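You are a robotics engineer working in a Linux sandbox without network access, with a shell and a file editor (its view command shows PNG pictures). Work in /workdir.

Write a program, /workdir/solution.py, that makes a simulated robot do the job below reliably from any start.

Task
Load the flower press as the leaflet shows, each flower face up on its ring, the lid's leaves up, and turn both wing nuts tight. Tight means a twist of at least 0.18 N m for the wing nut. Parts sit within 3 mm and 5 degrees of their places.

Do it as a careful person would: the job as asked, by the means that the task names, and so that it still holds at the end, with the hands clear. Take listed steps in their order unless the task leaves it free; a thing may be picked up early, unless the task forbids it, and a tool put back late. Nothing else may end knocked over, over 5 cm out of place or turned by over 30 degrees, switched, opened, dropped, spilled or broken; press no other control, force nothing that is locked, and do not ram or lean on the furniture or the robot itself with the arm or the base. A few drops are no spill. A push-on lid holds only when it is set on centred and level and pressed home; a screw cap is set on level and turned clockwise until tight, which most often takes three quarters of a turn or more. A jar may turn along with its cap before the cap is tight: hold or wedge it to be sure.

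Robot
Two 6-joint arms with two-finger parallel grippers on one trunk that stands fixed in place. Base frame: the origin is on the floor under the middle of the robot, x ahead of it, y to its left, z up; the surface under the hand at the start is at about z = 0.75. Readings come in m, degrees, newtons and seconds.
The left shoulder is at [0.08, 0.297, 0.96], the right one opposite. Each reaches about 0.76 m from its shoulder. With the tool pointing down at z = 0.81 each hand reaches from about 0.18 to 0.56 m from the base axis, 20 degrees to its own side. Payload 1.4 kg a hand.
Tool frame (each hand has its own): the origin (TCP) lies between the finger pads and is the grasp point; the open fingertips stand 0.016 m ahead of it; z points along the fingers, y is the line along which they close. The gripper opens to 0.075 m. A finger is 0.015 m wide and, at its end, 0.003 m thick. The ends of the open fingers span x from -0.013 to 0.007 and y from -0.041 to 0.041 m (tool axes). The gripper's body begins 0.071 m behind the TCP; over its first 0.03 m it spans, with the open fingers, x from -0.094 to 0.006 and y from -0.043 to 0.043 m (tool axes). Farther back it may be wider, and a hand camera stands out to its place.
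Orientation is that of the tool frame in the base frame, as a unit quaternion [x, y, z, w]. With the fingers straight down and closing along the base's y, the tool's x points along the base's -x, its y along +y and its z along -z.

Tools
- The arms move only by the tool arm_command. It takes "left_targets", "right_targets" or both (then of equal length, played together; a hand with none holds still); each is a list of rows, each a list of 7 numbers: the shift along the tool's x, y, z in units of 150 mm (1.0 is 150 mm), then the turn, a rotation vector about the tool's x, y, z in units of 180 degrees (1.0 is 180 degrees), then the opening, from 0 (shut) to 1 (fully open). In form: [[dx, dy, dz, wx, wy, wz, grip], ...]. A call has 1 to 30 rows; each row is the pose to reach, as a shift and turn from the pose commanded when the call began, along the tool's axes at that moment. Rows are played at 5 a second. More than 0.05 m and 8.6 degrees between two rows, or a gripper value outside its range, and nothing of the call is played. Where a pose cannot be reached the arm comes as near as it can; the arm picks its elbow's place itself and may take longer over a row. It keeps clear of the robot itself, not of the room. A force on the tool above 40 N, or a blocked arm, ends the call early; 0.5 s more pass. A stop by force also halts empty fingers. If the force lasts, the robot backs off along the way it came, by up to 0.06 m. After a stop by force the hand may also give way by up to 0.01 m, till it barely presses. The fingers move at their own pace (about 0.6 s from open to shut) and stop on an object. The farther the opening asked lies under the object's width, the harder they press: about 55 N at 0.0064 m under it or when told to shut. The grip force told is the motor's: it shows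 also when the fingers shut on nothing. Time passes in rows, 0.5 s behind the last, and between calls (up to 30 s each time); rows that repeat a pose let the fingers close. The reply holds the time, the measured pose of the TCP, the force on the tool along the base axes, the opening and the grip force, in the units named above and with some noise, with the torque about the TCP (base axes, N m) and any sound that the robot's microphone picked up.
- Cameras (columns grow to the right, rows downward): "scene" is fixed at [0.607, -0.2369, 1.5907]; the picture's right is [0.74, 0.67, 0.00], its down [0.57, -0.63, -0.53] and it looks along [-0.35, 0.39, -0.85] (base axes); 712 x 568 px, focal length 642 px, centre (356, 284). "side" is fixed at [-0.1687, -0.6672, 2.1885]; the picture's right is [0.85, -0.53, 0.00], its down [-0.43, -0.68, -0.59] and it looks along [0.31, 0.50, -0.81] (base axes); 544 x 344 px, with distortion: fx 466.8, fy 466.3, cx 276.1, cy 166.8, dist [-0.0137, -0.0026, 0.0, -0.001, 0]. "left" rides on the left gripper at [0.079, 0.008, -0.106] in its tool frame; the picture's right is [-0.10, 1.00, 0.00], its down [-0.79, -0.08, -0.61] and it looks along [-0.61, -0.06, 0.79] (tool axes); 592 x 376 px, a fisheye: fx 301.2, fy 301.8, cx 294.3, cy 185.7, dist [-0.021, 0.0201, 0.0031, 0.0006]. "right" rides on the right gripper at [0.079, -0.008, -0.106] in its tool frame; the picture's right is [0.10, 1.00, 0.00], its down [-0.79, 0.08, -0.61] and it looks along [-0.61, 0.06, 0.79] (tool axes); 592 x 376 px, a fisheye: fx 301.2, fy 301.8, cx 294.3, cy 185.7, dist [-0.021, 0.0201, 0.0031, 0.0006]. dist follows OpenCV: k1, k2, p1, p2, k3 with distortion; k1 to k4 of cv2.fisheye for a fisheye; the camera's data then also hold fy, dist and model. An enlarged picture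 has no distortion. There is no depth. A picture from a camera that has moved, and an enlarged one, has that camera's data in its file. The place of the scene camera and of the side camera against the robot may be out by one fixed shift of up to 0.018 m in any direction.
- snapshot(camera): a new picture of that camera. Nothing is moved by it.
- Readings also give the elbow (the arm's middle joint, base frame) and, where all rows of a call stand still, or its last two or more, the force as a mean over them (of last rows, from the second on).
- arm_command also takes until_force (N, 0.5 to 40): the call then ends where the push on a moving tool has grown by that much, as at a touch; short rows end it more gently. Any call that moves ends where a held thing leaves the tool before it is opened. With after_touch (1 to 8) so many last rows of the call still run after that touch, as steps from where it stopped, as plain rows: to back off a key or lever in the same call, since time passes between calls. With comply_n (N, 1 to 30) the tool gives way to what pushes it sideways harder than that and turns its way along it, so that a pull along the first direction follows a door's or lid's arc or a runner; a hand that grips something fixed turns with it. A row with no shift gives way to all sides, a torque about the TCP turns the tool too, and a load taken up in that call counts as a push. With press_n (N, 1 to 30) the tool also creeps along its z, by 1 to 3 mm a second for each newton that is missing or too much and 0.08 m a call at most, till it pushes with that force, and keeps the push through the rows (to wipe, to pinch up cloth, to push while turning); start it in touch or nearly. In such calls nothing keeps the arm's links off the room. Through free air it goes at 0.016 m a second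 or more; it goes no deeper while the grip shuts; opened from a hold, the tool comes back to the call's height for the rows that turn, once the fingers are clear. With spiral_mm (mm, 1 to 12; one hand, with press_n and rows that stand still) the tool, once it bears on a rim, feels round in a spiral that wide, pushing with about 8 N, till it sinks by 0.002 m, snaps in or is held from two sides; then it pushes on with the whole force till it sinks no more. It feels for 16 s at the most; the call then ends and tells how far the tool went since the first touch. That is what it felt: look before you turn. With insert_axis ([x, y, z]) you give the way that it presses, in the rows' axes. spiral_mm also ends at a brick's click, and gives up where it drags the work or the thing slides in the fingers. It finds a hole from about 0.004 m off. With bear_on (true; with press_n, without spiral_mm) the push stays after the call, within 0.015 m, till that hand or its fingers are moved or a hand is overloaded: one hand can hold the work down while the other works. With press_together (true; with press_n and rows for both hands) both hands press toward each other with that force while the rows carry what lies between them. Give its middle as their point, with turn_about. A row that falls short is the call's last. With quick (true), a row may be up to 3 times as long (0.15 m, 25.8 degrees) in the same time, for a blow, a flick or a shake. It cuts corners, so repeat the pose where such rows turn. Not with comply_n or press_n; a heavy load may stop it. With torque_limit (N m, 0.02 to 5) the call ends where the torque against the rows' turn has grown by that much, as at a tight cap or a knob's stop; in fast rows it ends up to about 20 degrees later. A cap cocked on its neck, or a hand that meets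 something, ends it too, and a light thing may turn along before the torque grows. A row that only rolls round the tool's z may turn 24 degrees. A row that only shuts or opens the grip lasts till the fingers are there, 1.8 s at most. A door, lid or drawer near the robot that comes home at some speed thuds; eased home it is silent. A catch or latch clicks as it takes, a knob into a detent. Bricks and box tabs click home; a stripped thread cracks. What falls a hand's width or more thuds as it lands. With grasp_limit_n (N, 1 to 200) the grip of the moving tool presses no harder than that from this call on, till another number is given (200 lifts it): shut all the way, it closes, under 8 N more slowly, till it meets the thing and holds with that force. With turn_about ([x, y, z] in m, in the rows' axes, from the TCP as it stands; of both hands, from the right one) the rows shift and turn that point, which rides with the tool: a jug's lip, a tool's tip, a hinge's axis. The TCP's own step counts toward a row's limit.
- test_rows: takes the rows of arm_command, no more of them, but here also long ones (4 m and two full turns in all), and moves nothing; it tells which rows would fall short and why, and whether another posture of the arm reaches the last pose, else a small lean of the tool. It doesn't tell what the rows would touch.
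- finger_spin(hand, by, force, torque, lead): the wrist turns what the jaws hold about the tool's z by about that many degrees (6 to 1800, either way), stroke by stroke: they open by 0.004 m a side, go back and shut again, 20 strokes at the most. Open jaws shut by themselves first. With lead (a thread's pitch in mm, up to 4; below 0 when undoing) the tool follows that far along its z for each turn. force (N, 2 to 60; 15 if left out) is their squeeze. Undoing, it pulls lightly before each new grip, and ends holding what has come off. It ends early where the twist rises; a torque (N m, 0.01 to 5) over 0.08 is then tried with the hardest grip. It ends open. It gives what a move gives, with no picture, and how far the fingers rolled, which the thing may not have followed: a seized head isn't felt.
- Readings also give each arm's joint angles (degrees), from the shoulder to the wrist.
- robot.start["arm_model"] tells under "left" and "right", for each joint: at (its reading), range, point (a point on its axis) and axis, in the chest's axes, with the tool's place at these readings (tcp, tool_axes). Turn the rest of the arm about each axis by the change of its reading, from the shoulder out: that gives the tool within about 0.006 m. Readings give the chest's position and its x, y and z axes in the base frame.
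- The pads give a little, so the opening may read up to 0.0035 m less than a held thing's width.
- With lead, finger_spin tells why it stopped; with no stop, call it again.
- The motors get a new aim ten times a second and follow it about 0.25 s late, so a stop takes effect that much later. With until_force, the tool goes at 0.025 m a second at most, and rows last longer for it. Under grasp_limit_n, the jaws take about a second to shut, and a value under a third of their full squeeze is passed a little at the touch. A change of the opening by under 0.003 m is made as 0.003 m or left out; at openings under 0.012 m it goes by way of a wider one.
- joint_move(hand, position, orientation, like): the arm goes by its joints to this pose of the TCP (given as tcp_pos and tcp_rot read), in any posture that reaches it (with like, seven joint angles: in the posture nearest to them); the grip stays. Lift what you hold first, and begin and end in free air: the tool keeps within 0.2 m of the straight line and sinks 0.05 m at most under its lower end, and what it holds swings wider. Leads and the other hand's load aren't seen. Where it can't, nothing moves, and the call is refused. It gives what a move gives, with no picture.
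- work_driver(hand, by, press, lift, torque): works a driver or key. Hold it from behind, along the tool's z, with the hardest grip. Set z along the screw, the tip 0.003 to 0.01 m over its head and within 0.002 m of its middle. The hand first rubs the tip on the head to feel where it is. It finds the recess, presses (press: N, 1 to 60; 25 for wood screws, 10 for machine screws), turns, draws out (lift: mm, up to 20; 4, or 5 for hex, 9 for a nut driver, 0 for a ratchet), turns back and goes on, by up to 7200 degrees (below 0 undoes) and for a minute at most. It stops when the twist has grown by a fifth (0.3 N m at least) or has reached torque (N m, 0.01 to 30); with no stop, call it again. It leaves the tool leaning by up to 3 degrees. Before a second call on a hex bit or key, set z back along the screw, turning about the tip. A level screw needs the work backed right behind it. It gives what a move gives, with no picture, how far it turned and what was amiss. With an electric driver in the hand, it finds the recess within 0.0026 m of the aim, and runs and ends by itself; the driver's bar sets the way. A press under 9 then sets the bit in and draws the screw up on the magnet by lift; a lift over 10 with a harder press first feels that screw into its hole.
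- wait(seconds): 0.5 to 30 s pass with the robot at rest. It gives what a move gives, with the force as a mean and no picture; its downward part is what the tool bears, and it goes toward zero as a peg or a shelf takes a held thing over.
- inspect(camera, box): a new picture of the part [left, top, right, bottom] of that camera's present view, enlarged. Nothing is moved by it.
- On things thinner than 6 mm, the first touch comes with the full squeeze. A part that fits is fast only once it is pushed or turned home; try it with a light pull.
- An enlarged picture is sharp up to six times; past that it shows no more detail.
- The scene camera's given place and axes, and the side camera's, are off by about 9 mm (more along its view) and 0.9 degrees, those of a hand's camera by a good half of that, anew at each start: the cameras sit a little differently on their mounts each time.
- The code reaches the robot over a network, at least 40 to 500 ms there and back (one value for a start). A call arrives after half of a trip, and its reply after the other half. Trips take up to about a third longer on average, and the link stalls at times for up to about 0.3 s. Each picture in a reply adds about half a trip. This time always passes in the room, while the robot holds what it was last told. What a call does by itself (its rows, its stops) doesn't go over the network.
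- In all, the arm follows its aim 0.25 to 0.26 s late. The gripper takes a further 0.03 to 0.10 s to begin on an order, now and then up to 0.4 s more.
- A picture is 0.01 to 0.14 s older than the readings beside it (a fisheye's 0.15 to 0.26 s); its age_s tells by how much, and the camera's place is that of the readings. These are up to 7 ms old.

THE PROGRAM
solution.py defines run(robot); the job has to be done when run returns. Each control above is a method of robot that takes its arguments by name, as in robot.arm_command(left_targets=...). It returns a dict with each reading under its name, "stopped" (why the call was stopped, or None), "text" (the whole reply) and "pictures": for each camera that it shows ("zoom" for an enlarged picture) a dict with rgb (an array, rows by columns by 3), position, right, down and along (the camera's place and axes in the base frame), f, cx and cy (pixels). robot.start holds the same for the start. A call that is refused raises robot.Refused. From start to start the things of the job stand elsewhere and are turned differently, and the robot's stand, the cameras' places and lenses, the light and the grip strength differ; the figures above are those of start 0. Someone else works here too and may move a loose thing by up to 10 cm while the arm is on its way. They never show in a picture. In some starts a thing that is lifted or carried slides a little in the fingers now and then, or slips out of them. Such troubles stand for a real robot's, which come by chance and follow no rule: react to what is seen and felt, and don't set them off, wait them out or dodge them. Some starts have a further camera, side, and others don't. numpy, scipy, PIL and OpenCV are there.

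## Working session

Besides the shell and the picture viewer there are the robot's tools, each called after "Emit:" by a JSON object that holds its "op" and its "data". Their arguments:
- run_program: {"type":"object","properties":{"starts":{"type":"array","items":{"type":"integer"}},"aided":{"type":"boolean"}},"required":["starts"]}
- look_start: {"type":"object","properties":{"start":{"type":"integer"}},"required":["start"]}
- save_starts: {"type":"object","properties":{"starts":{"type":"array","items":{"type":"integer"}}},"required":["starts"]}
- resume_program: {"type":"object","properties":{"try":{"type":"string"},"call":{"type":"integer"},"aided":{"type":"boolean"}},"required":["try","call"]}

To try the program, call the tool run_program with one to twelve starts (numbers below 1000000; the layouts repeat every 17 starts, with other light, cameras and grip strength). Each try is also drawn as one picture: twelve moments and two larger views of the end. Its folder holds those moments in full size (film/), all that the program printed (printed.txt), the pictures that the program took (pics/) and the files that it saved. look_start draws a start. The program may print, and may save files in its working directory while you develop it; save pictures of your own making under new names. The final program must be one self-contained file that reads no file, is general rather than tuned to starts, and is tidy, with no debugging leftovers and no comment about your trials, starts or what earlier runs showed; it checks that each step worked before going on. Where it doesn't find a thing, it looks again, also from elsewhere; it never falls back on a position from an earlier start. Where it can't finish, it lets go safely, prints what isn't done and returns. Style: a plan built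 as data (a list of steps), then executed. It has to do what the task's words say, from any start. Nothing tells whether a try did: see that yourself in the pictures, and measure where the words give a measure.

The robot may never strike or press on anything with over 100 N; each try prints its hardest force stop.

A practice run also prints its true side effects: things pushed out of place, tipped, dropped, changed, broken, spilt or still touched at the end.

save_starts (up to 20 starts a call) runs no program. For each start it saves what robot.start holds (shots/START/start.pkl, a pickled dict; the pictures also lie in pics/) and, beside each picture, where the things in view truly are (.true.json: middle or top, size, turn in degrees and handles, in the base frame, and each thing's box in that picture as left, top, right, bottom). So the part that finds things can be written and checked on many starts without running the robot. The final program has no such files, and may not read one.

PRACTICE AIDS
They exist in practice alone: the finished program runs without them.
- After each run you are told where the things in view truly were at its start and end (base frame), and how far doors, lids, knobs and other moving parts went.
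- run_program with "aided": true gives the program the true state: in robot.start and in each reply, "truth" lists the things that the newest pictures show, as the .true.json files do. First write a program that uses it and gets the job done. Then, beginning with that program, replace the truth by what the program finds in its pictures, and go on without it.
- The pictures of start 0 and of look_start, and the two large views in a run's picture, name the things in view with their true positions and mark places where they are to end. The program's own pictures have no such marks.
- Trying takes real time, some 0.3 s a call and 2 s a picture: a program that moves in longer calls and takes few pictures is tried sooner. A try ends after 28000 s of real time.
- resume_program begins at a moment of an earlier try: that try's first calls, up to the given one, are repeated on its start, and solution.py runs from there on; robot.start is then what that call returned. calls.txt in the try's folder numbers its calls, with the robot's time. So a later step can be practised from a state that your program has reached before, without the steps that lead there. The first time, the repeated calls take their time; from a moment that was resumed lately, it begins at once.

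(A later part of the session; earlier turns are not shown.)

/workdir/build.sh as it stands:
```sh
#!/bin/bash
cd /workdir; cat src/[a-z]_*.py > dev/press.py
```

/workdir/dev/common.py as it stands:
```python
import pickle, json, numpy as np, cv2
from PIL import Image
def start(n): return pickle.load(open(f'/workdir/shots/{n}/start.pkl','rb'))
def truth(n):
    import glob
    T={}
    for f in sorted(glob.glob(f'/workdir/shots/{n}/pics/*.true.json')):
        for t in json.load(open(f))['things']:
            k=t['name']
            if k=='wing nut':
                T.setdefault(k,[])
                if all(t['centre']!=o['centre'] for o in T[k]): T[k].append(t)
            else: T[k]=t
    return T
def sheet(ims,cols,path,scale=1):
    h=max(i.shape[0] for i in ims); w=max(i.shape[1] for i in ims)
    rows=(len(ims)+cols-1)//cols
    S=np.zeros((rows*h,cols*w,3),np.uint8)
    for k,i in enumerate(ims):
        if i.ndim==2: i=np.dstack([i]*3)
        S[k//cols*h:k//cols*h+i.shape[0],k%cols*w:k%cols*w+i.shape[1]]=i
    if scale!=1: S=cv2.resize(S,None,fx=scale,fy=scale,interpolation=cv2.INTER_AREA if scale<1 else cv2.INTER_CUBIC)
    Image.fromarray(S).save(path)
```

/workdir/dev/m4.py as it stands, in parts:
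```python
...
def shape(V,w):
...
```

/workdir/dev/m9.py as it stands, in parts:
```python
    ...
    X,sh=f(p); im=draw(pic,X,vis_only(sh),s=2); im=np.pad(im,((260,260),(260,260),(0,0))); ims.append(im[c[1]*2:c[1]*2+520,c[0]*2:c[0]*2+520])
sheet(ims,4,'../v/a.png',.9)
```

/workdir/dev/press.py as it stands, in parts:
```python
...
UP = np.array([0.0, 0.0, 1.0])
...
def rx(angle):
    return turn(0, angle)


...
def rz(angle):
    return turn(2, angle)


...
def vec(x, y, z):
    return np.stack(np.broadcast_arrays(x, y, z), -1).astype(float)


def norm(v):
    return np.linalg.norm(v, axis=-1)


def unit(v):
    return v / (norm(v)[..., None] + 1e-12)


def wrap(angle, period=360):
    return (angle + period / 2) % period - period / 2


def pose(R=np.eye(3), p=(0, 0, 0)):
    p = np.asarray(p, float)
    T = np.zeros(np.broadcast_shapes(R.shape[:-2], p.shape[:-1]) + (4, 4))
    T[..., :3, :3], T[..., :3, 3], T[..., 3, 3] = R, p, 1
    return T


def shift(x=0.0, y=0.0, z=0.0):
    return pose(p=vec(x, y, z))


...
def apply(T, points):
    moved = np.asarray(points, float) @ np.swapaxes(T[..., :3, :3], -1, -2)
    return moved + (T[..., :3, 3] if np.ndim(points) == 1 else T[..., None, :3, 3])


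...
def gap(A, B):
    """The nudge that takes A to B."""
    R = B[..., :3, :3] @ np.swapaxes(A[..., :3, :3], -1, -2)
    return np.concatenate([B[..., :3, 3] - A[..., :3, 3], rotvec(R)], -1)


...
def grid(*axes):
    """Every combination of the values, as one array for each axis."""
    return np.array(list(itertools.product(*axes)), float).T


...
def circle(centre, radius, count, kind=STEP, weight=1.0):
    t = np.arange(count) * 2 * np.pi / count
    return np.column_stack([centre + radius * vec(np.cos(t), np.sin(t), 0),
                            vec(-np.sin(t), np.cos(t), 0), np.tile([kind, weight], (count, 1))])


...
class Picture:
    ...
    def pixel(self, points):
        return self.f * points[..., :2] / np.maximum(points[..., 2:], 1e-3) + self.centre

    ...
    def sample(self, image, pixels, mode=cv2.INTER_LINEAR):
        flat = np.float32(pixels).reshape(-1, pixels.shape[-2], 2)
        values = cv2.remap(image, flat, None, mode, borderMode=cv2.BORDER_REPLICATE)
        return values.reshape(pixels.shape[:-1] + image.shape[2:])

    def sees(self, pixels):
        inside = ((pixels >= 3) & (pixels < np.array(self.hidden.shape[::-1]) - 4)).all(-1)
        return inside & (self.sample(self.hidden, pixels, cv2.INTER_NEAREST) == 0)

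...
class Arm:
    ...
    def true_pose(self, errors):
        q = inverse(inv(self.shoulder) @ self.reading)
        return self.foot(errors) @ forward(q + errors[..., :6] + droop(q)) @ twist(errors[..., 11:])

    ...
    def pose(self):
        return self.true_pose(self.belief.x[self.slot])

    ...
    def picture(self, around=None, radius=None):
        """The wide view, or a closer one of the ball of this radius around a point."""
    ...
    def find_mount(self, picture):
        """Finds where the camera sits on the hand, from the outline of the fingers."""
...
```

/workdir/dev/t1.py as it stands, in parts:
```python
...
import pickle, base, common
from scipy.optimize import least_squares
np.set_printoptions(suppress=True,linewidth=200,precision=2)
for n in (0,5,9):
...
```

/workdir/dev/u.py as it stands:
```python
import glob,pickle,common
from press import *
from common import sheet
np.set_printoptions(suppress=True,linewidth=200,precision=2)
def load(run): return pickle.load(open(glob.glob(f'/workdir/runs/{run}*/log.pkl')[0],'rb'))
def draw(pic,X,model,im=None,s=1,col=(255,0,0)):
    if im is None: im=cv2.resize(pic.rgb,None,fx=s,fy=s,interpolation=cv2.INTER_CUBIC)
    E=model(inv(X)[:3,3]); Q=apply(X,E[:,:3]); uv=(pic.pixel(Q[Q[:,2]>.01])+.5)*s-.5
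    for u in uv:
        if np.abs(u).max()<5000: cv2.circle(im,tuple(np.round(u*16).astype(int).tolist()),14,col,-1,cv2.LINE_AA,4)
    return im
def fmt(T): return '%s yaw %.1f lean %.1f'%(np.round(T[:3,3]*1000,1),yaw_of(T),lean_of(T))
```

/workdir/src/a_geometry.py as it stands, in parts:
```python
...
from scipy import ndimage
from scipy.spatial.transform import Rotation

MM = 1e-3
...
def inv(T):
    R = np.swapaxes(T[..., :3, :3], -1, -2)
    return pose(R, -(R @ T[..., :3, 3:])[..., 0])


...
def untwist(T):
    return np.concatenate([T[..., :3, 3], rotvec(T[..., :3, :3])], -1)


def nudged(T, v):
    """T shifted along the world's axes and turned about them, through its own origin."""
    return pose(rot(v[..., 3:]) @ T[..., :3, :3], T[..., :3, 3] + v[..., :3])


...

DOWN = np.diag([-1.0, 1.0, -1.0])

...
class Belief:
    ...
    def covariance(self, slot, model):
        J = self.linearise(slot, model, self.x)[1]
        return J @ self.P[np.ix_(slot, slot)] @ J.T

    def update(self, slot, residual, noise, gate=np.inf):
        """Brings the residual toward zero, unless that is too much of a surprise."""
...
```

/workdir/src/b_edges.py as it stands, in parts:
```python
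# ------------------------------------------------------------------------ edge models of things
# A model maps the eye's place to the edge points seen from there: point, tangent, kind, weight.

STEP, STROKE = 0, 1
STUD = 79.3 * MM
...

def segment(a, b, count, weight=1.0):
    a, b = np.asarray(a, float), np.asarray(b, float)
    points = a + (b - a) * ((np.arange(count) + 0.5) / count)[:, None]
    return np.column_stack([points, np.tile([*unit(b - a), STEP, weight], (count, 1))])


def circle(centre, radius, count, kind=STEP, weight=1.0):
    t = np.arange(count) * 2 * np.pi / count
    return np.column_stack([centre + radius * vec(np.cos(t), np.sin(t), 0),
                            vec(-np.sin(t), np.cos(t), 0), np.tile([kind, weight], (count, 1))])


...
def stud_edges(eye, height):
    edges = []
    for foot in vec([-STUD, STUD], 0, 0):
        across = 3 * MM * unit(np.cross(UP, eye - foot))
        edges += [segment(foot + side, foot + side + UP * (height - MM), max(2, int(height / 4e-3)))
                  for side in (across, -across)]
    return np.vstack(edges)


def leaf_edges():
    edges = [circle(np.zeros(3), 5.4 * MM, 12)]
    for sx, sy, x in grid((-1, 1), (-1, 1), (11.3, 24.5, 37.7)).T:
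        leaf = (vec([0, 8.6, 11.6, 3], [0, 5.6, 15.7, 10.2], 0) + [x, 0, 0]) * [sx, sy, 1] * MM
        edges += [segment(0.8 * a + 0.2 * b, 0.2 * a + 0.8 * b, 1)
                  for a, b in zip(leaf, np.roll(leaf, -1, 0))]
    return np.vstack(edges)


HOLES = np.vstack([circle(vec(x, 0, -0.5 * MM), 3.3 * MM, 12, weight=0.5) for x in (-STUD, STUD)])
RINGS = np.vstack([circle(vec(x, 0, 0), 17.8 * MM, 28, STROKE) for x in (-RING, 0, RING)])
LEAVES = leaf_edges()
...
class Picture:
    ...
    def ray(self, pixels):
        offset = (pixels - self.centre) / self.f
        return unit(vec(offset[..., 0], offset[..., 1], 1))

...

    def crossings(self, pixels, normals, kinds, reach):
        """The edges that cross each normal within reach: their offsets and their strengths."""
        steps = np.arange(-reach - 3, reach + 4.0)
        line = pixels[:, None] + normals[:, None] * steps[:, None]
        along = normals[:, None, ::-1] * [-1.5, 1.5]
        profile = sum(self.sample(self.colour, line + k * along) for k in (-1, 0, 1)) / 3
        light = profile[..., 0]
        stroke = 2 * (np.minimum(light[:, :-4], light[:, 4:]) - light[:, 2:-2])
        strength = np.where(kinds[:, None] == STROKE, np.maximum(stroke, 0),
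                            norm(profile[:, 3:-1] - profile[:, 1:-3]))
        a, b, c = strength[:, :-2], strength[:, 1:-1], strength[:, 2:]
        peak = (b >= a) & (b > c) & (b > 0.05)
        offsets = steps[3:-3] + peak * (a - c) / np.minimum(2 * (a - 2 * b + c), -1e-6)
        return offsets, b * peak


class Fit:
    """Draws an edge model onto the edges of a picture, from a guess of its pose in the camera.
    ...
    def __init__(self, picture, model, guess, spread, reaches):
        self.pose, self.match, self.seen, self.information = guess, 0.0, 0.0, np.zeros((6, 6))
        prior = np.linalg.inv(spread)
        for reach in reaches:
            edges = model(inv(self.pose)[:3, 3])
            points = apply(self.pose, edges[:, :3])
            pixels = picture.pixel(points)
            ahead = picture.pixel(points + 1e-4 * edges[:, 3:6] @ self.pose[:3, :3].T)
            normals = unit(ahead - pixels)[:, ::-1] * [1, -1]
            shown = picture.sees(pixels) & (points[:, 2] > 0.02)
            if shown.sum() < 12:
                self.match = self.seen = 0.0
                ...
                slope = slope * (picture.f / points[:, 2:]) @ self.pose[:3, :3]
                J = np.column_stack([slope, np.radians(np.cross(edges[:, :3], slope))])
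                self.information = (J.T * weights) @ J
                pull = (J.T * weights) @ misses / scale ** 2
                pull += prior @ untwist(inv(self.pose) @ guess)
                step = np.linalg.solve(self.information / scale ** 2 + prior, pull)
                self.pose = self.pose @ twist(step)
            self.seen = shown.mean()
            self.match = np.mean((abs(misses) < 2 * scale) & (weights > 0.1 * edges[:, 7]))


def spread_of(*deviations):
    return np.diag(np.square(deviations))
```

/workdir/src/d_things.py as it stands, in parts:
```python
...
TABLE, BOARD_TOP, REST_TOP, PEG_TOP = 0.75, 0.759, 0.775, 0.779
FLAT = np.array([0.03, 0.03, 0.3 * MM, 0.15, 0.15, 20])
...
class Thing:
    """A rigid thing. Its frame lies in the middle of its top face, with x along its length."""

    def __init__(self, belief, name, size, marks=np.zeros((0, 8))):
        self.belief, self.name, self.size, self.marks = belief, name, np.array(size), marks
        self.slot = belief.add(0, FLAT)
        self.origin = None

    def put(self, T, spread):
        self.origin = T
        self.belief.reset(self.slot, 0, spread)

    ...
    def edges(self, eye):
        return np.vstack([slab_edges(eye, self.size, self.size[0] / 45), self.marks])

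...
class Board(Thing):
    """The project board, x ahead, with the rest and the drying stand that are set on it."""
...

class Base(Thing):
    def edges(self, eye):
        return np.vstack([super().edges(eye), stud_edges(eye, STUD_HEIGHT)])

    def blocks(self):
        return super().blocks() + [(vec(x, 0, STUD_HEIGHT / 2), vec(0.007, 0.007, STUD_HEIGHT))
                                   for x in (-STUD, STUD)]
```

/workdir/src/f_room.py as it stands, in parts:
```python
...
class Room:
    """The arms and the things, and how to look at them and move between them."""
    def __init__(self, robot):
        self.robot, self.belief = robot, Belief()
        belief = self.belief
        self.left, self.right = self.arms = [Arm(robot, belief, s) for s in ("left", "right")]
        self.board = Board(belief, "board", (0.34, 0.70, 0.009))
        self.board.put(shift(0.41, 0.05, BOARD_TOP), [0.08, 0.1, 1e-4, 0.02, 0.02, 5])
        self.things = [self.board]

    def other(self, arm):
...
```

View /workdir/v/a.png

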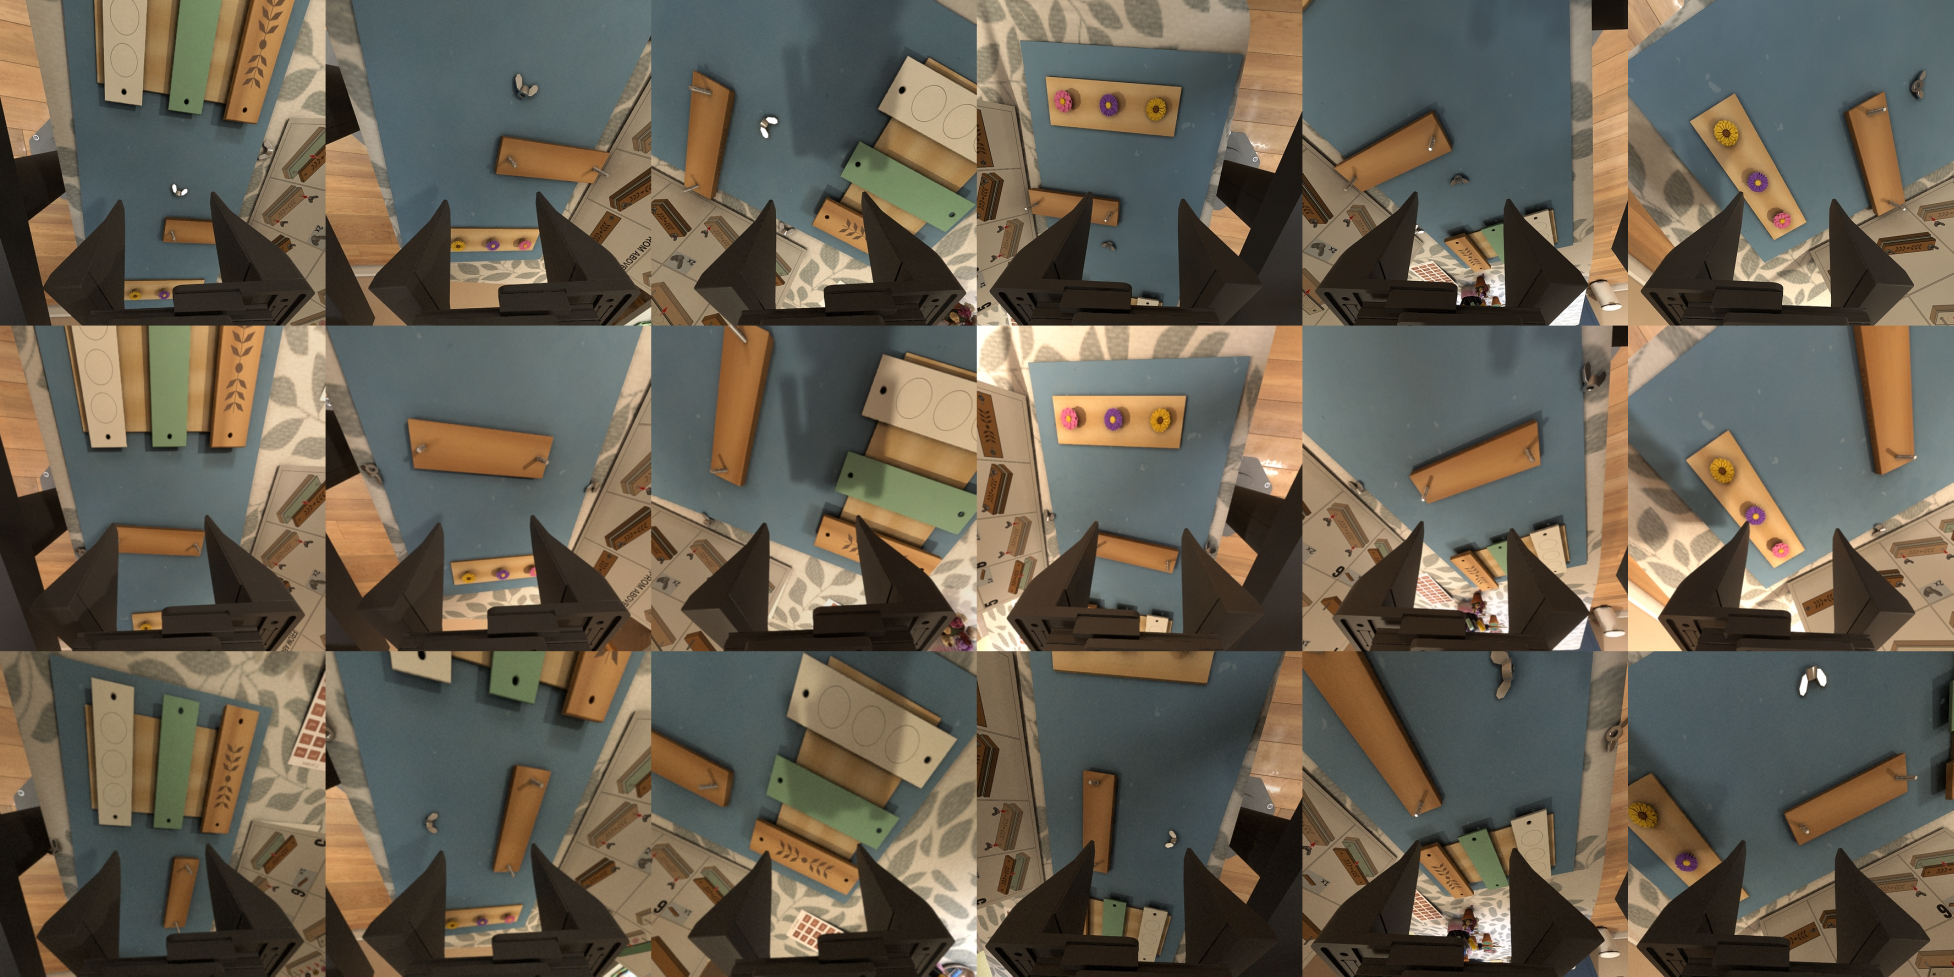

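```bash
cd /workdir/src; cat > g_sight.py <<'E'
    def relative(self, arm, thing, x):
        """The thing's pose in the camera, for values x of the arm's and the thing's slots."""
        return inv(arm.true_pose(x[..., :-6]) @ arm.mount) @ nudged(thing.origin, x[..., -6:])

    def fit(self, arm, picture, thing, guess=None):
        """Fits a thing where it is believed to be, or from a guess of its pose in the camera."""
        slot = np.r_[arm.slot, thing.slot]
        believed = self.relative(arm, thing, self.belief.x[slot])
        spread = self.belief.covariance(
            slot, lambda x: untwist(inv(believed) @ self.relative(arm, thing, x)))
        spread = 2 * spread + spread_of(*[1 * MM] * 3, 0.3, 0.3, 1)
        return Fit(picture, thing.edges, believed if guess is None else guess, spread, REACHES)

    def absorb(self, arm, thing, fit, gate=40):
        noise = np.linalg.inv(fit.information / 1.5 ** 2 + spread_of(*[1] * 3, *[1e-3] * 3))
        noise += spread_of(*[0.2 * MM] * 3, *[0.1] * 3)
        return self.belief.update(
            np.r_[arm.slot, thing.slot],
            lambda x: untwist(inv(fit.pose) @ self.relative(arm, thing, x)), noise, gate)

    def find_board(self, arm, picture):
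        """Lays the board's outline round its blue, however far off the arm may still be."""
        blue = picture.board_mask()
        if blue.sum() < 5000:
            return False
        outline = np.zeros(blue.shape, np.uint8)
        cv2.polylines(outline, [cv2.convexHull(cv2.findNonZero(np.uint8(blue)))], True, 1, 3)
        usable = ndimage.binary_erosion(picture.hidden == 0, iterations=6)
        pixels = np.argwhere((outline > 0) & blue & usable)[:, ::-1]
        if len(pixels) < 200:
            return False
        rays = picture.ray(pixels[::len(pixels) // 150])
        slot = np.r_[arm.slot, self.board.slot]
        mean = self.belief.x[slot]
        root = np.linalg.cholesky(self.belief.P[np.ix_(slot, slot)] + 1e-12 * np.eye(len(slot)))

        def misses(u):
            camera = inv(self.relative(arm, self.board, mean + root @ u))
            outside = (abs(on_level(camera, rays, 0)[:, :2]) - self.board.size[:2] / 2).max(1)
            return np.r_[np.sign(outside) * np.sqrt(np.log1p((outside / scale) ** 2)), u]

        u = np.zeros(len(slot))
        for scale in (0.03, 0.01, 0.004):
            u = least_squares(misses, u, max_nfev=20).x
        fit = self.fit(arm, picture, self.board, self.relative(arm, self.board, mean + root @ u))
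        self.last = fit
        return fit.match > 0.45 and self.absorb(arm, self.board, fit)

E
python3 - <<'E'
import re
def sub(f,a,b):
    s=open(f).read(); assert a in s,(f,a); open(f,'w').write(s.replace(a,b,1))
sub('a_geometry.py','from scipy.spatial','from scipy.optimize import least_squares\nfrom scipy.spatial')
sub('a_geometry.py','DOWN = np','''def on_level(camera, rays, height):
    """Where the camera's rays meet the level plane at this height."""
    rays = rays @ camera[:3, :3].T
    return camera[:3, 3] + rays * (camera[2, 3] - height) / np.maximum(-rays[..., 2:], 0.02)


DOWN = np''')
sub('f_room.py','EASE =','REACHES = (12, 8, 5, 3, 2)\nEASE =')
sub('b_edges.py','    def crossings(','''    def board_mask(self):
        blueness = cv2.blur(-self.colour[..., 1] - self.colour[..., 2], (3, 3))
        blueness[self.hidden > 0] = -1
        typical = np.median(blueness[blueness > min(0.1, np.percentile(blueness, 95))])
        patches, count = ndimage.label(ndimage.binary_opening(blueness > 0.5 * typical - 0.1,
                                                              iterations=2))
        areas = np.bincount(patches.ravel())
        areas[0] = 0
        return (areas > 0.1 * areas.max())[patches]

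    def crossings(''')
E
cat > /workdir/dev/sub.py <<'E'
def sub(f,a,b):
    f='/workdir/src/'+f; s=open(f).read(); assert s.count(a)==1,(f,a,s.count(a)); open(f,'w').write(s.replace(a,b,1))
E
cd ..; ./build.sh; cd dev; cat >> u.py <<'E'
class Replay:
    class Refused(Exception): pass
    def __init__(s,log): s.start=log['start']
    def inspect(s,camera,box): return dict(pictures=dict(zoom=s.next))
def replay(run):
    log=load(run); r=Replay(log); W=Room(r)
    def pics():
        for it in log['items']:
            a=W.left if it['side']=='left' else W.right; r.next=it['pic']; a.width=it['width']; p=a.picture()
            if a.mount is a.told_mount: p.fm=a.find_mount(p)
            yield a,p
    return W,pics()
SURVEY=['009_start%d'%n for n in (1,2,7,8,11,12,13,15)]
E
cat > t2.py <<'E'
from u import *
import time
ims=[]
for run in SURVEY:
    W,P=replay(run+'/../'+run); out=[]
    for k,(a,p) in enumerate(P):
        t=time.time()
        ok=W.find_board(a,p); f=W.last; out.append('%d m%.2f s%.0f'%(ok,f.match,W.belief.surprise))
        if k in(0,3): out[-1]+=' F%.2f'%p.fm
        if run[-2:] in('t2','13'): im=draw(p,f.pose,W.board.edges); im[p.board_mask(),2]=255; ims.append(im)
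    print(run,out,fmt(W.board.pose),round(time.time()-t,2))
sheet(ims,6,'../v/a.png',.5)
E
python3 t2.py
```

```text
009_start1 ['1 m0.98 s2 F0.99', '1 m1.00 s1', '1 m0.99 s5', '1 m0.99 s0 F0.96', '1 m0.80 s6', '1 m1.00 s17'] [414.9 -14.  759. ] yaw -0.4 lean 0.0 0.29
009_start2 ['1 m0.99 s0 F0.98', '1 m0.90 s1', '1 m0.78 s2', '1 m0.82 s13 F0.96', '1 m0.81 s5', '1 m0.91 s2'] [409.2  73.5 759. ] yaw 0.3 lean 0.0 0.41
009_start7 ['1 m0.97 s2 F0.97', '1 m0.99 s1', '1 m0.99 s6', '1 m0.98 s0 F0.94', '1 m0.85 s7', '1 m0.96 s2'] [466.   42.9 759. ] yaw 0.4 lean 0.0 0.28
009_start8 ['1 m1.00 s3 F0.99', '1 m0.95 s2', '1 m0.96 s10', '1 m0.95 s5 F0.94', '1 m0.65 s10', '1 m0.98 s3'] [466.5 110.7 759. ] yaw -1.0 lean 0.0 0.29
009_start11 ['1 m1.00 s3 F0.98', '1 m0.99 s0', '1 m0.99 s3', '1 m0.98 s0 F0.96', '1 m0.85 s4', '1 m0.97 s2'] [424.7  19.1 759. ] yaw 1.9 lean 0.0 0.23
009_start12 ['1 m0.85 s2 F0.99', '1 m0.94 s3', '1 m0.87 s0', '1 m0.95 s9 F0.98', '1 m0.82 s4', '1 m1.00 s5'] [401.3  94.4 759. ] yaw 4.0 lean 0.0 0.32
009_start13 ['1 m0.98 s2 F0.99', '1 m1.00 s1', '1 m0.99 s5', '1 m0.99 s0 F0.96', '1 m0.80 s6', '1 m1.00 s17'] [414.9 -14.  759. ] yaw -0.4 lean 0.0 0.34
009_start15 ['1 m0.93 s2 F0.92', '1 m0.93 s1', '1 m0.85 s2', '1 m0.82 s3 F0.97', '1 m0.91 s4', '1 m0.92 s4'] [441.1 113.1 759. ] yaw 4.0 lean 0.0 0.24
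```

```bash
cd /workdir/dev; cat >> u.py <<'E'
def load(run): return pickle.load(open(f'/workdir/runs/{run}/log.pkl','rb'))
def true_things(n):
    """poses (top centre) in the board's frame"""
    T=common.truth(n%17); g=np.array(T['green blotting pad']['centre']); p=np.array(T['purple aster']['centre'])
    d=g-p; yaw=np.degrees(np.arctan2(d[1],d[0])-np.arctan2(.505,-.015)); B=pose(rz(yaw),[*(g-rz(yaw)@[.005,.235,0])[:2],.759]); out={}
    for k,z in (('press base',.775),('white blotting pad',.780),('green blotting pad',.780),('press lid',.787),('pink cosmos',.783),('yellow daisy',.783),('purple aster',.783)):
        out[k]=inv(B)@pose(rz(T[k]['yaw']),[*T[k]['centre'][:2],z])
    for i,t in enumerate(T['wing nut']):
        R=rz(t['yaw'])@rx(t['tilt']); out['nut%d'%i]=inv(B)@pose(R,np.array(t['centre'])-R@[0,0,.0098])
    return out
E
sed -i "s#replay(run+'/../'+run)#replay(run)#" t2.py
cat > t3.py <<'E'
from u import *
S={}
for run in SURVEY:
    W,P=replay(run); TT=true_things(int(run.split('start')[1]))
    for k,(a,p) in enumerate(P):
        W.find_board(a,p); C=inv(a.camera)@W.board.pose; bm=p.board_mask(); ref=np.median(p.colour[bm],0); S.setdefault('ref',[]).append(ref)
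        areas={k:(T,grid(np.linspace(-.06,.06,9),(-.021,.021),[0]).T if 'p' in k.split()[0][:1]+k[-3] and 'cos' not in k and 'ast' not in k else circle(np.zeros(3),.009,12)[:,:3]) for k,T in TT.items() if 'nut' not in k}
        areas['stand']=(shift(.02,-.27,.006),grid(np.linspace(-.09,.09,9),(-.027,.027),[0]).T)
        areas['rest']=(shift(.005,.235,.012),grid((-.047,.047),np.linspace(-.05,.05,9),[0]).T)
        areas['cloth']=(shift(0,0,-.009),np.vstack([grid(np.linspace(-.1,.1,9),(-.37,.37),[0]).T,grid([-.185],np.linspace(-.3,.3,12),[0]).T]))
        for name,(T,pts) in areas.items():
            uv=p.pixel(apply(C@T,pts)); ok=p.sees(uv)
            if ok.sum()>8: S.setdefault(name,[]).append(np.median(p.sample(p.colour,uv)[ok],0)-ref)
for k,v in S.items(): v=np.array(v); print('%-20s'%k,len(v),np.median(v,0),np.percentile(v,5,0),np.percentile(v,95,0))
E
python3 t3.py
```

```text
ref                  48 [ 4.6  -0.2   0.01] [ 4.48 -0.25 -0.07] [ 4.78 -0.1   0.05]
press base           46 [-0.01  0.74  0.77] [-0.11  0.35  0.38] [0.11 0.78 0.86]
white blotting pad   19 [0.56 0.36 0.33] [0.31 0.35 0.31] [0.62 0.4  0.36]
green blotting pad   21 [0.23 0.   0.47] [ 0.18 -0.01  0.45] [0.34 0.02 0.5 ]
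press lid            20 [0.29 0.66 0.72] [0.22 0.62 0.69] [0.42 0.7  0.78]
rest                 23 [0.31 0.52 0.63] [0.23 0.49 0.58] [0.43 0.56 0.66]
cloth                19 [0.4  0.34 0.27] [0.14 0.3  0.23] [0.48 0.35 0.29]
stand                21 [0.28 0.56 0.65] [0.01 0.3  0.02] [0.4  0.6  0.68]
yellow daisy         19 [-0.07  0.64  1.97] [-0.4   0.53  1.21] [0.01 0.7  2.1 ]
pink cosmos          12 [ 0.3   1.23 -0.21] [ 0.16  0.64 -0.25] [ 0.39  1.29 -0.09]
purple aster         15 [-0.06  0.96 -0.82] [-0.19  0.6  -0.84] [ 0.03  0.98 -0.29]
```

```bash
cd /workdir/dev; python3 - <<'E'
from sub import sub
# group column
sub('b_edges.py','''seen from there: point, tangent, kind, weight.

STEP, STROKE = 0, 1''','''seen from there: point, tangent, kind, weight.

OUTLINE, MARK, STROKE = 0, 1, 2''')
sub('b_edges.py','''def segment(a, b, count, weight=1.0):''','''def segment(a, b, count, kind=OUTLINE):''')
sub('b_edges.py','''[*unit(b - a), STEP, weight]''','''[*unit(b - a), kind, 1]''')
sub('b_edges.py','''count, kind=STEP, weight=1.0):''','''count, kind=OUTLINE, weight=1.0):''')
sub('b_edges.py','''        edges += [segment(foot + side, foot + side + UP * (height - MM), max(2, int(height / 4e-3)))
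                  for side in (across, -across)]''','''        edges += [segment(foot + side, foot + side + UP * (height - MM), 8, MARK)
                  for side in (across, -across)]''')
sub('b_edges.py','5.4 * MM, 12)]','5.4 * MM, 12, MARK)]')
sub('b_edges.py','0.2 * a + 0.8 * b, 1)','0.2 * a + 0.8 * b, 1, MARK)')
sub('b_edges.py','''            self.match = np.mean((abs(misses) < 2 * scale) & (weights > 0.1 * edges[:, 7]))
''','''            hit = (abs(misses) < 2 * scale) & (weights > 0.1 * edges[:, 7])
            self.match = hit.mean()
            marks = edges[:, 6] != OUTLINE
            self.marked = hit[marks].mean() if marks.sum() > 6 else 1.0
''')
sub('b_edges.py','''        prior = np.linalg.inv(spread)
''','''        self.marked, prior = 0.0, np.linalg.inv(spread)
''')
sub('d_things.py','''    def __init__(self, belief, name, size, marks=np.zeros((0, 8))):
        self.belief, self.name, self.size, self.marks = belief, name, np.array(size), marks
''','''    def __init__(self, belief, name, size, colour=None, marks=np.zeros((0, 8))):
        self.belief, self.name, self.size, self.marks = belief, name, np.array(size), marks
        self.colour = colour
''')
sub('f_room.py','''        self.things = [self.board]
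''','''        self.base = Base(belief, "base", (0.19, 0.056, 0.012), (0, 0.74, 0.77))
        self.white = Thing(belief, "white pad", (0.186, 0.0538, 0.005), (0.55, 0.36, 0.33),
                           np.vstack([HOLES, RINGS]))
        self.green = Thing(belief, "green pad", (0.186, 0.0538, 0.005), (0.23, 0, 0.47), HOLES)
        self.lid = Thing(belief, "lid", (0.19, 0.0553, 0.012), (0.29, 0.66, 0.72),
                         np.vstack([HOLES, LEAVES]))
        self.plates = [self.lid, self.green, self.white, self.base]
        self.things = [self.board, *self.plates]
''')
E
cat >> ../src/g_sight.py <<'E'
    def overhead(self, arm, picture, height, cell):
        """The picture laid flat at this height: places, colours against the board's, and cover."""
        x, y = np.meshgrid(np.arange(-0.25, 0.25, cell), np.arange(-0.45, 0.45, cell), indexing="ij")
        places = apply(self.board.pose, vec(x, y, height - BOARD_TOP))
        local = apply(inv(arm.camera), places)
        pixels = picture.pixel(local)
        colours = picture.sample(picture.colour, pixels) - picture.board_colour()
        return places, colours, picture.sees(pixels) & (local[..., 2] > 0.02)

    def slab_guesses(self, arm, picture, thing):
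        """Level poses at which a patch of the thing's colour has the thing's size and shape."""
        cell, height = 3 * MM, BOARD_TOP + 0.018
        places, colours, covered = self.overhead(arm, picture, height, cell)
        like = np.exp(-0.5 * norm((colours - thing.colour) / [0.35, 0.11, 0.11]) ** 2) * covered
        length, width = thing.size[:2] / 2
        offsets = cell * vec(*np.mgrid[-36:37, -36:37], 0)
        found = []
        for yaw in range(-90, 90, 5):
            local = abs(offsets @ rz(yaw))
            outside = np.maximum(local[..., 0] - length, local[..., 1] - width)
            inside, border = outside < -cell, (outside > cell) & (outside < 4 * cell)
            score = cv2.filter2D(like, -1, inside / inside.sum() - border / border.sum(),
                                 borderType=cv2.BORDER_CONSTANT)
            peaks = (score > 0.2) & (score == ndimage.maximum_filter(score, 15))
            found += [(value, place, yaw) for value, place in zip(score[peaks], places[peaks])]
        guesses = []
        for _, place, yaw in sorted(found, key=lambda item: -item[0]):
            if all(norm(place - T[:3, 3]) > 0.03 for T in guesses):
                guesses.append(pose(rz(yaw) @ self.board.pose[:3, :3], place))
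        return guesses[:3]

    def crowded(self, thing, T):
        """Whether another part is known to be where this one seems to be."""
        return any(other is not thing and other.known and norm(other.pose[:3, 3] - T[:3, 3]) < 0.02
                   for other in self.plates)

    def lying(self, thing, T):
        """The spread of the thing's pose, after setting T's height by what it seems to lie on."""
        local = apply(inv(self.board.pose), T[:3, 3])
        top, size = Board.REST
        on_rest = (abs(local - top)[:2] < size[:2] / 2).all()
        return pose(T[:3, :3], [*T[:2, 3], (REST_TOP if on_rest else BOARD_TOP) + thing.height])

    def spot_plate(self, arm, picture, thing):
        for guess in self.slab_guesses(arm, picture, thing):
            thing.put(self.lying(thing, guess), FLAT)
            fit = self.fit(arm, picture, thing)
            self.last = fit
            if (fit.match > 0.7 and fit.marked > 0.5 and fit.seen > 0.6
                    and not self.crowded(thing, arm.camera @ fit.pose)
                    and self.absorb(arm, thing, fit)):
                return True
        thing.origin = None
        return False

E
python3 - <<'E'
from sub import sub
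sub('d_things.py','''        self.colour = colour
''','''        self.colour, self.height = colour, self.size[2] + self.FEET
''')
sub('d_things.py','''with x along its length."""
''','''with x along its length."""
    FEET = 0.0
''')
sub('d_things.py','''class Base(Thing):
''','''class Base(Thing):
    FEET = 0.004

''')
sub('b_edges.py','''    def crossings(''','''    def board_colour(self):
        return np.median(self.colour[self.board_mask()][::7], 0)

    def crossings(''')
E
../build.sh; cat > t3.py <<'E'
from u import *
import time
keep=[]
for run in SURVEY:
    W,P=replay(run); TT=true_things(int(run.split('start')[1])); out=[]
    for k,(a,p) in enumerate(P):
        W.find_board(a,p); t=time.time()
        for th in W.plates:
            if not th.known:
                if W.spot_plate(a,p,th): out.append('%d:%s %.2f/%.2f'%(k,th.name[:3],W.last.match,W.last.marked))
            else:
                f=W.fit(a,p,th)
                if f.match>.6 and f.seen>.5: ok=W.absorb(a,th,f); out.append('(%s%.0f)'%(th.name[0],W.belief.surprise))
        if W.base.known: keep.append((p,a.camera,W.base.pose))
    print(run,' '.join(out))
    print('    ',[(lambda g:(g[:3]*1e3).round(1).tolist()+[round(wrap(g[5],180))])(gap(TT[n],inv(W.board.pose)@th.pose)) if th.known else None for th,n in zip(W.plates,['press lid','green blotting pad','white blotting pad','press base'])])
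E
python3 t3.py 2>&1 | sed 's/np.float64//g'
```

```text
009_start1 0:gre 0.91/1.00 0:whi 0.92/1.00 1:bas 0.84/0.75 (g2) (w1) (b4) (b7) (g5) (w1) (b1) (b10)
     [None, [0.2, 0.9, 0.0, 0], [-0.6, 1.4, 0.2, 0], [-0.3, 0.8, -0.0, 0]]
009_start2 0:gre 0.79/1.00 1:bas 0.92/0.66 (g2) (b3)
     [None, [0.2, 34.5, 0.0, 0], None, [0.0, 40.4, 0.1, 0]]
009_start7 0:gre 0.86/1.00 0:whi 0.94/0.99 1:bas 0.98/0.94 2:lid 0.82/0.78 (g2) (w7) (b7) (b1) (l2) (g3) (b6) (b7)
     [[-0.0, 0.7, 0.1, 0], [-0.0, 0.1, 0.1, 0], [-0.6, 0.1, 0.3, 0], [-0.6, 0.3, 0.2, 0]]
009_start8 0:bas 0.84/0.91 (b9) 2:whi 0.84/0.88 (b1) 4:gre 0.84/1.00 (b11) (b3)
     [None, [4.7, 12.7, 0.0, -1], [0.1, 0.7, 0.3, -1], [0.4, 0.5, 0.2, 0]]
009_start11 0:lid 0.92/0.80 0:gre 0.95/1.00 0:whi 0.94/1.00 1:bas 0.97/0.88 (l1) (g0) (w1) (b8) (l3) (g1) (w0) (b7) (b8)
     [[0.1, -0.1, 0.2, 0], [0.0, 0.2, 0.1, 0], [-0.2, 0.3, 0.3, 0], [-0.1, 0.1, -0.0, 0]]
009_start12 0:gre 0.84/1.00 0:whi 0.92/0.99 0:bas 0.93/0.56 (b4) (g2) (w16) (b9)
     [None, [-1.5, 33.7, 0.1, 1], [-2.4, 41.1, 0.1, 1], [-1.6, 41.0, 0.1, 0]]
009_start13 0:gre 0.93/1.00 0:whi 0.83/0.94 0:bas 0.93/0.62 (b8) 2:lid 0.73/0.63 (g0) (w2) (b5) (b1) (l3) (g2) (w1) (b5) (b3)
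     [[0.4, 0.5, 0.2, 0], [0.1, 0.6, 0.1, 0], [-0.1, 0.7, 0.2, 0], [-0.3, -0.1, 0.0, 0]]
009_start15 0:bas 0.89/0.75 (b5) 2:gre 0.88/1.00 (b2) (b5) (b3)
     [None, [0.3, -0.2, 0.1, 0], None, [0.2, -0.4, -0.0, 0]]
```

```bash
cd /workdir/dev; python3 -c "
from u import *
for r in ('005_start0','006_start0'): print([(k,i['tag'],round(i['pic']['f'])) for k,i in enumerate(load(r)['items'])])
I=load('006_start0')['items']
sheet([i['pic']['rgb'] for i in I[6:]],4,'../v/a.png',.7)"
```

```text
[(0, 'nut1', 1299), (1, 'nut2', 1286)]
[(0, 'nut1', 877), (1, 'nut2', 861), (2, 'nut3', 864), (3, 'nut5', 877), (4, 'nut6', 876), (5, 'nut7', 877), (6, 'stud0', 877), (7, 'hole0', 877), (8, 'hole1', 876), (9, 'fl0', 872), (10, 'fl1', 876), (11, 'fl2', 876)]
```

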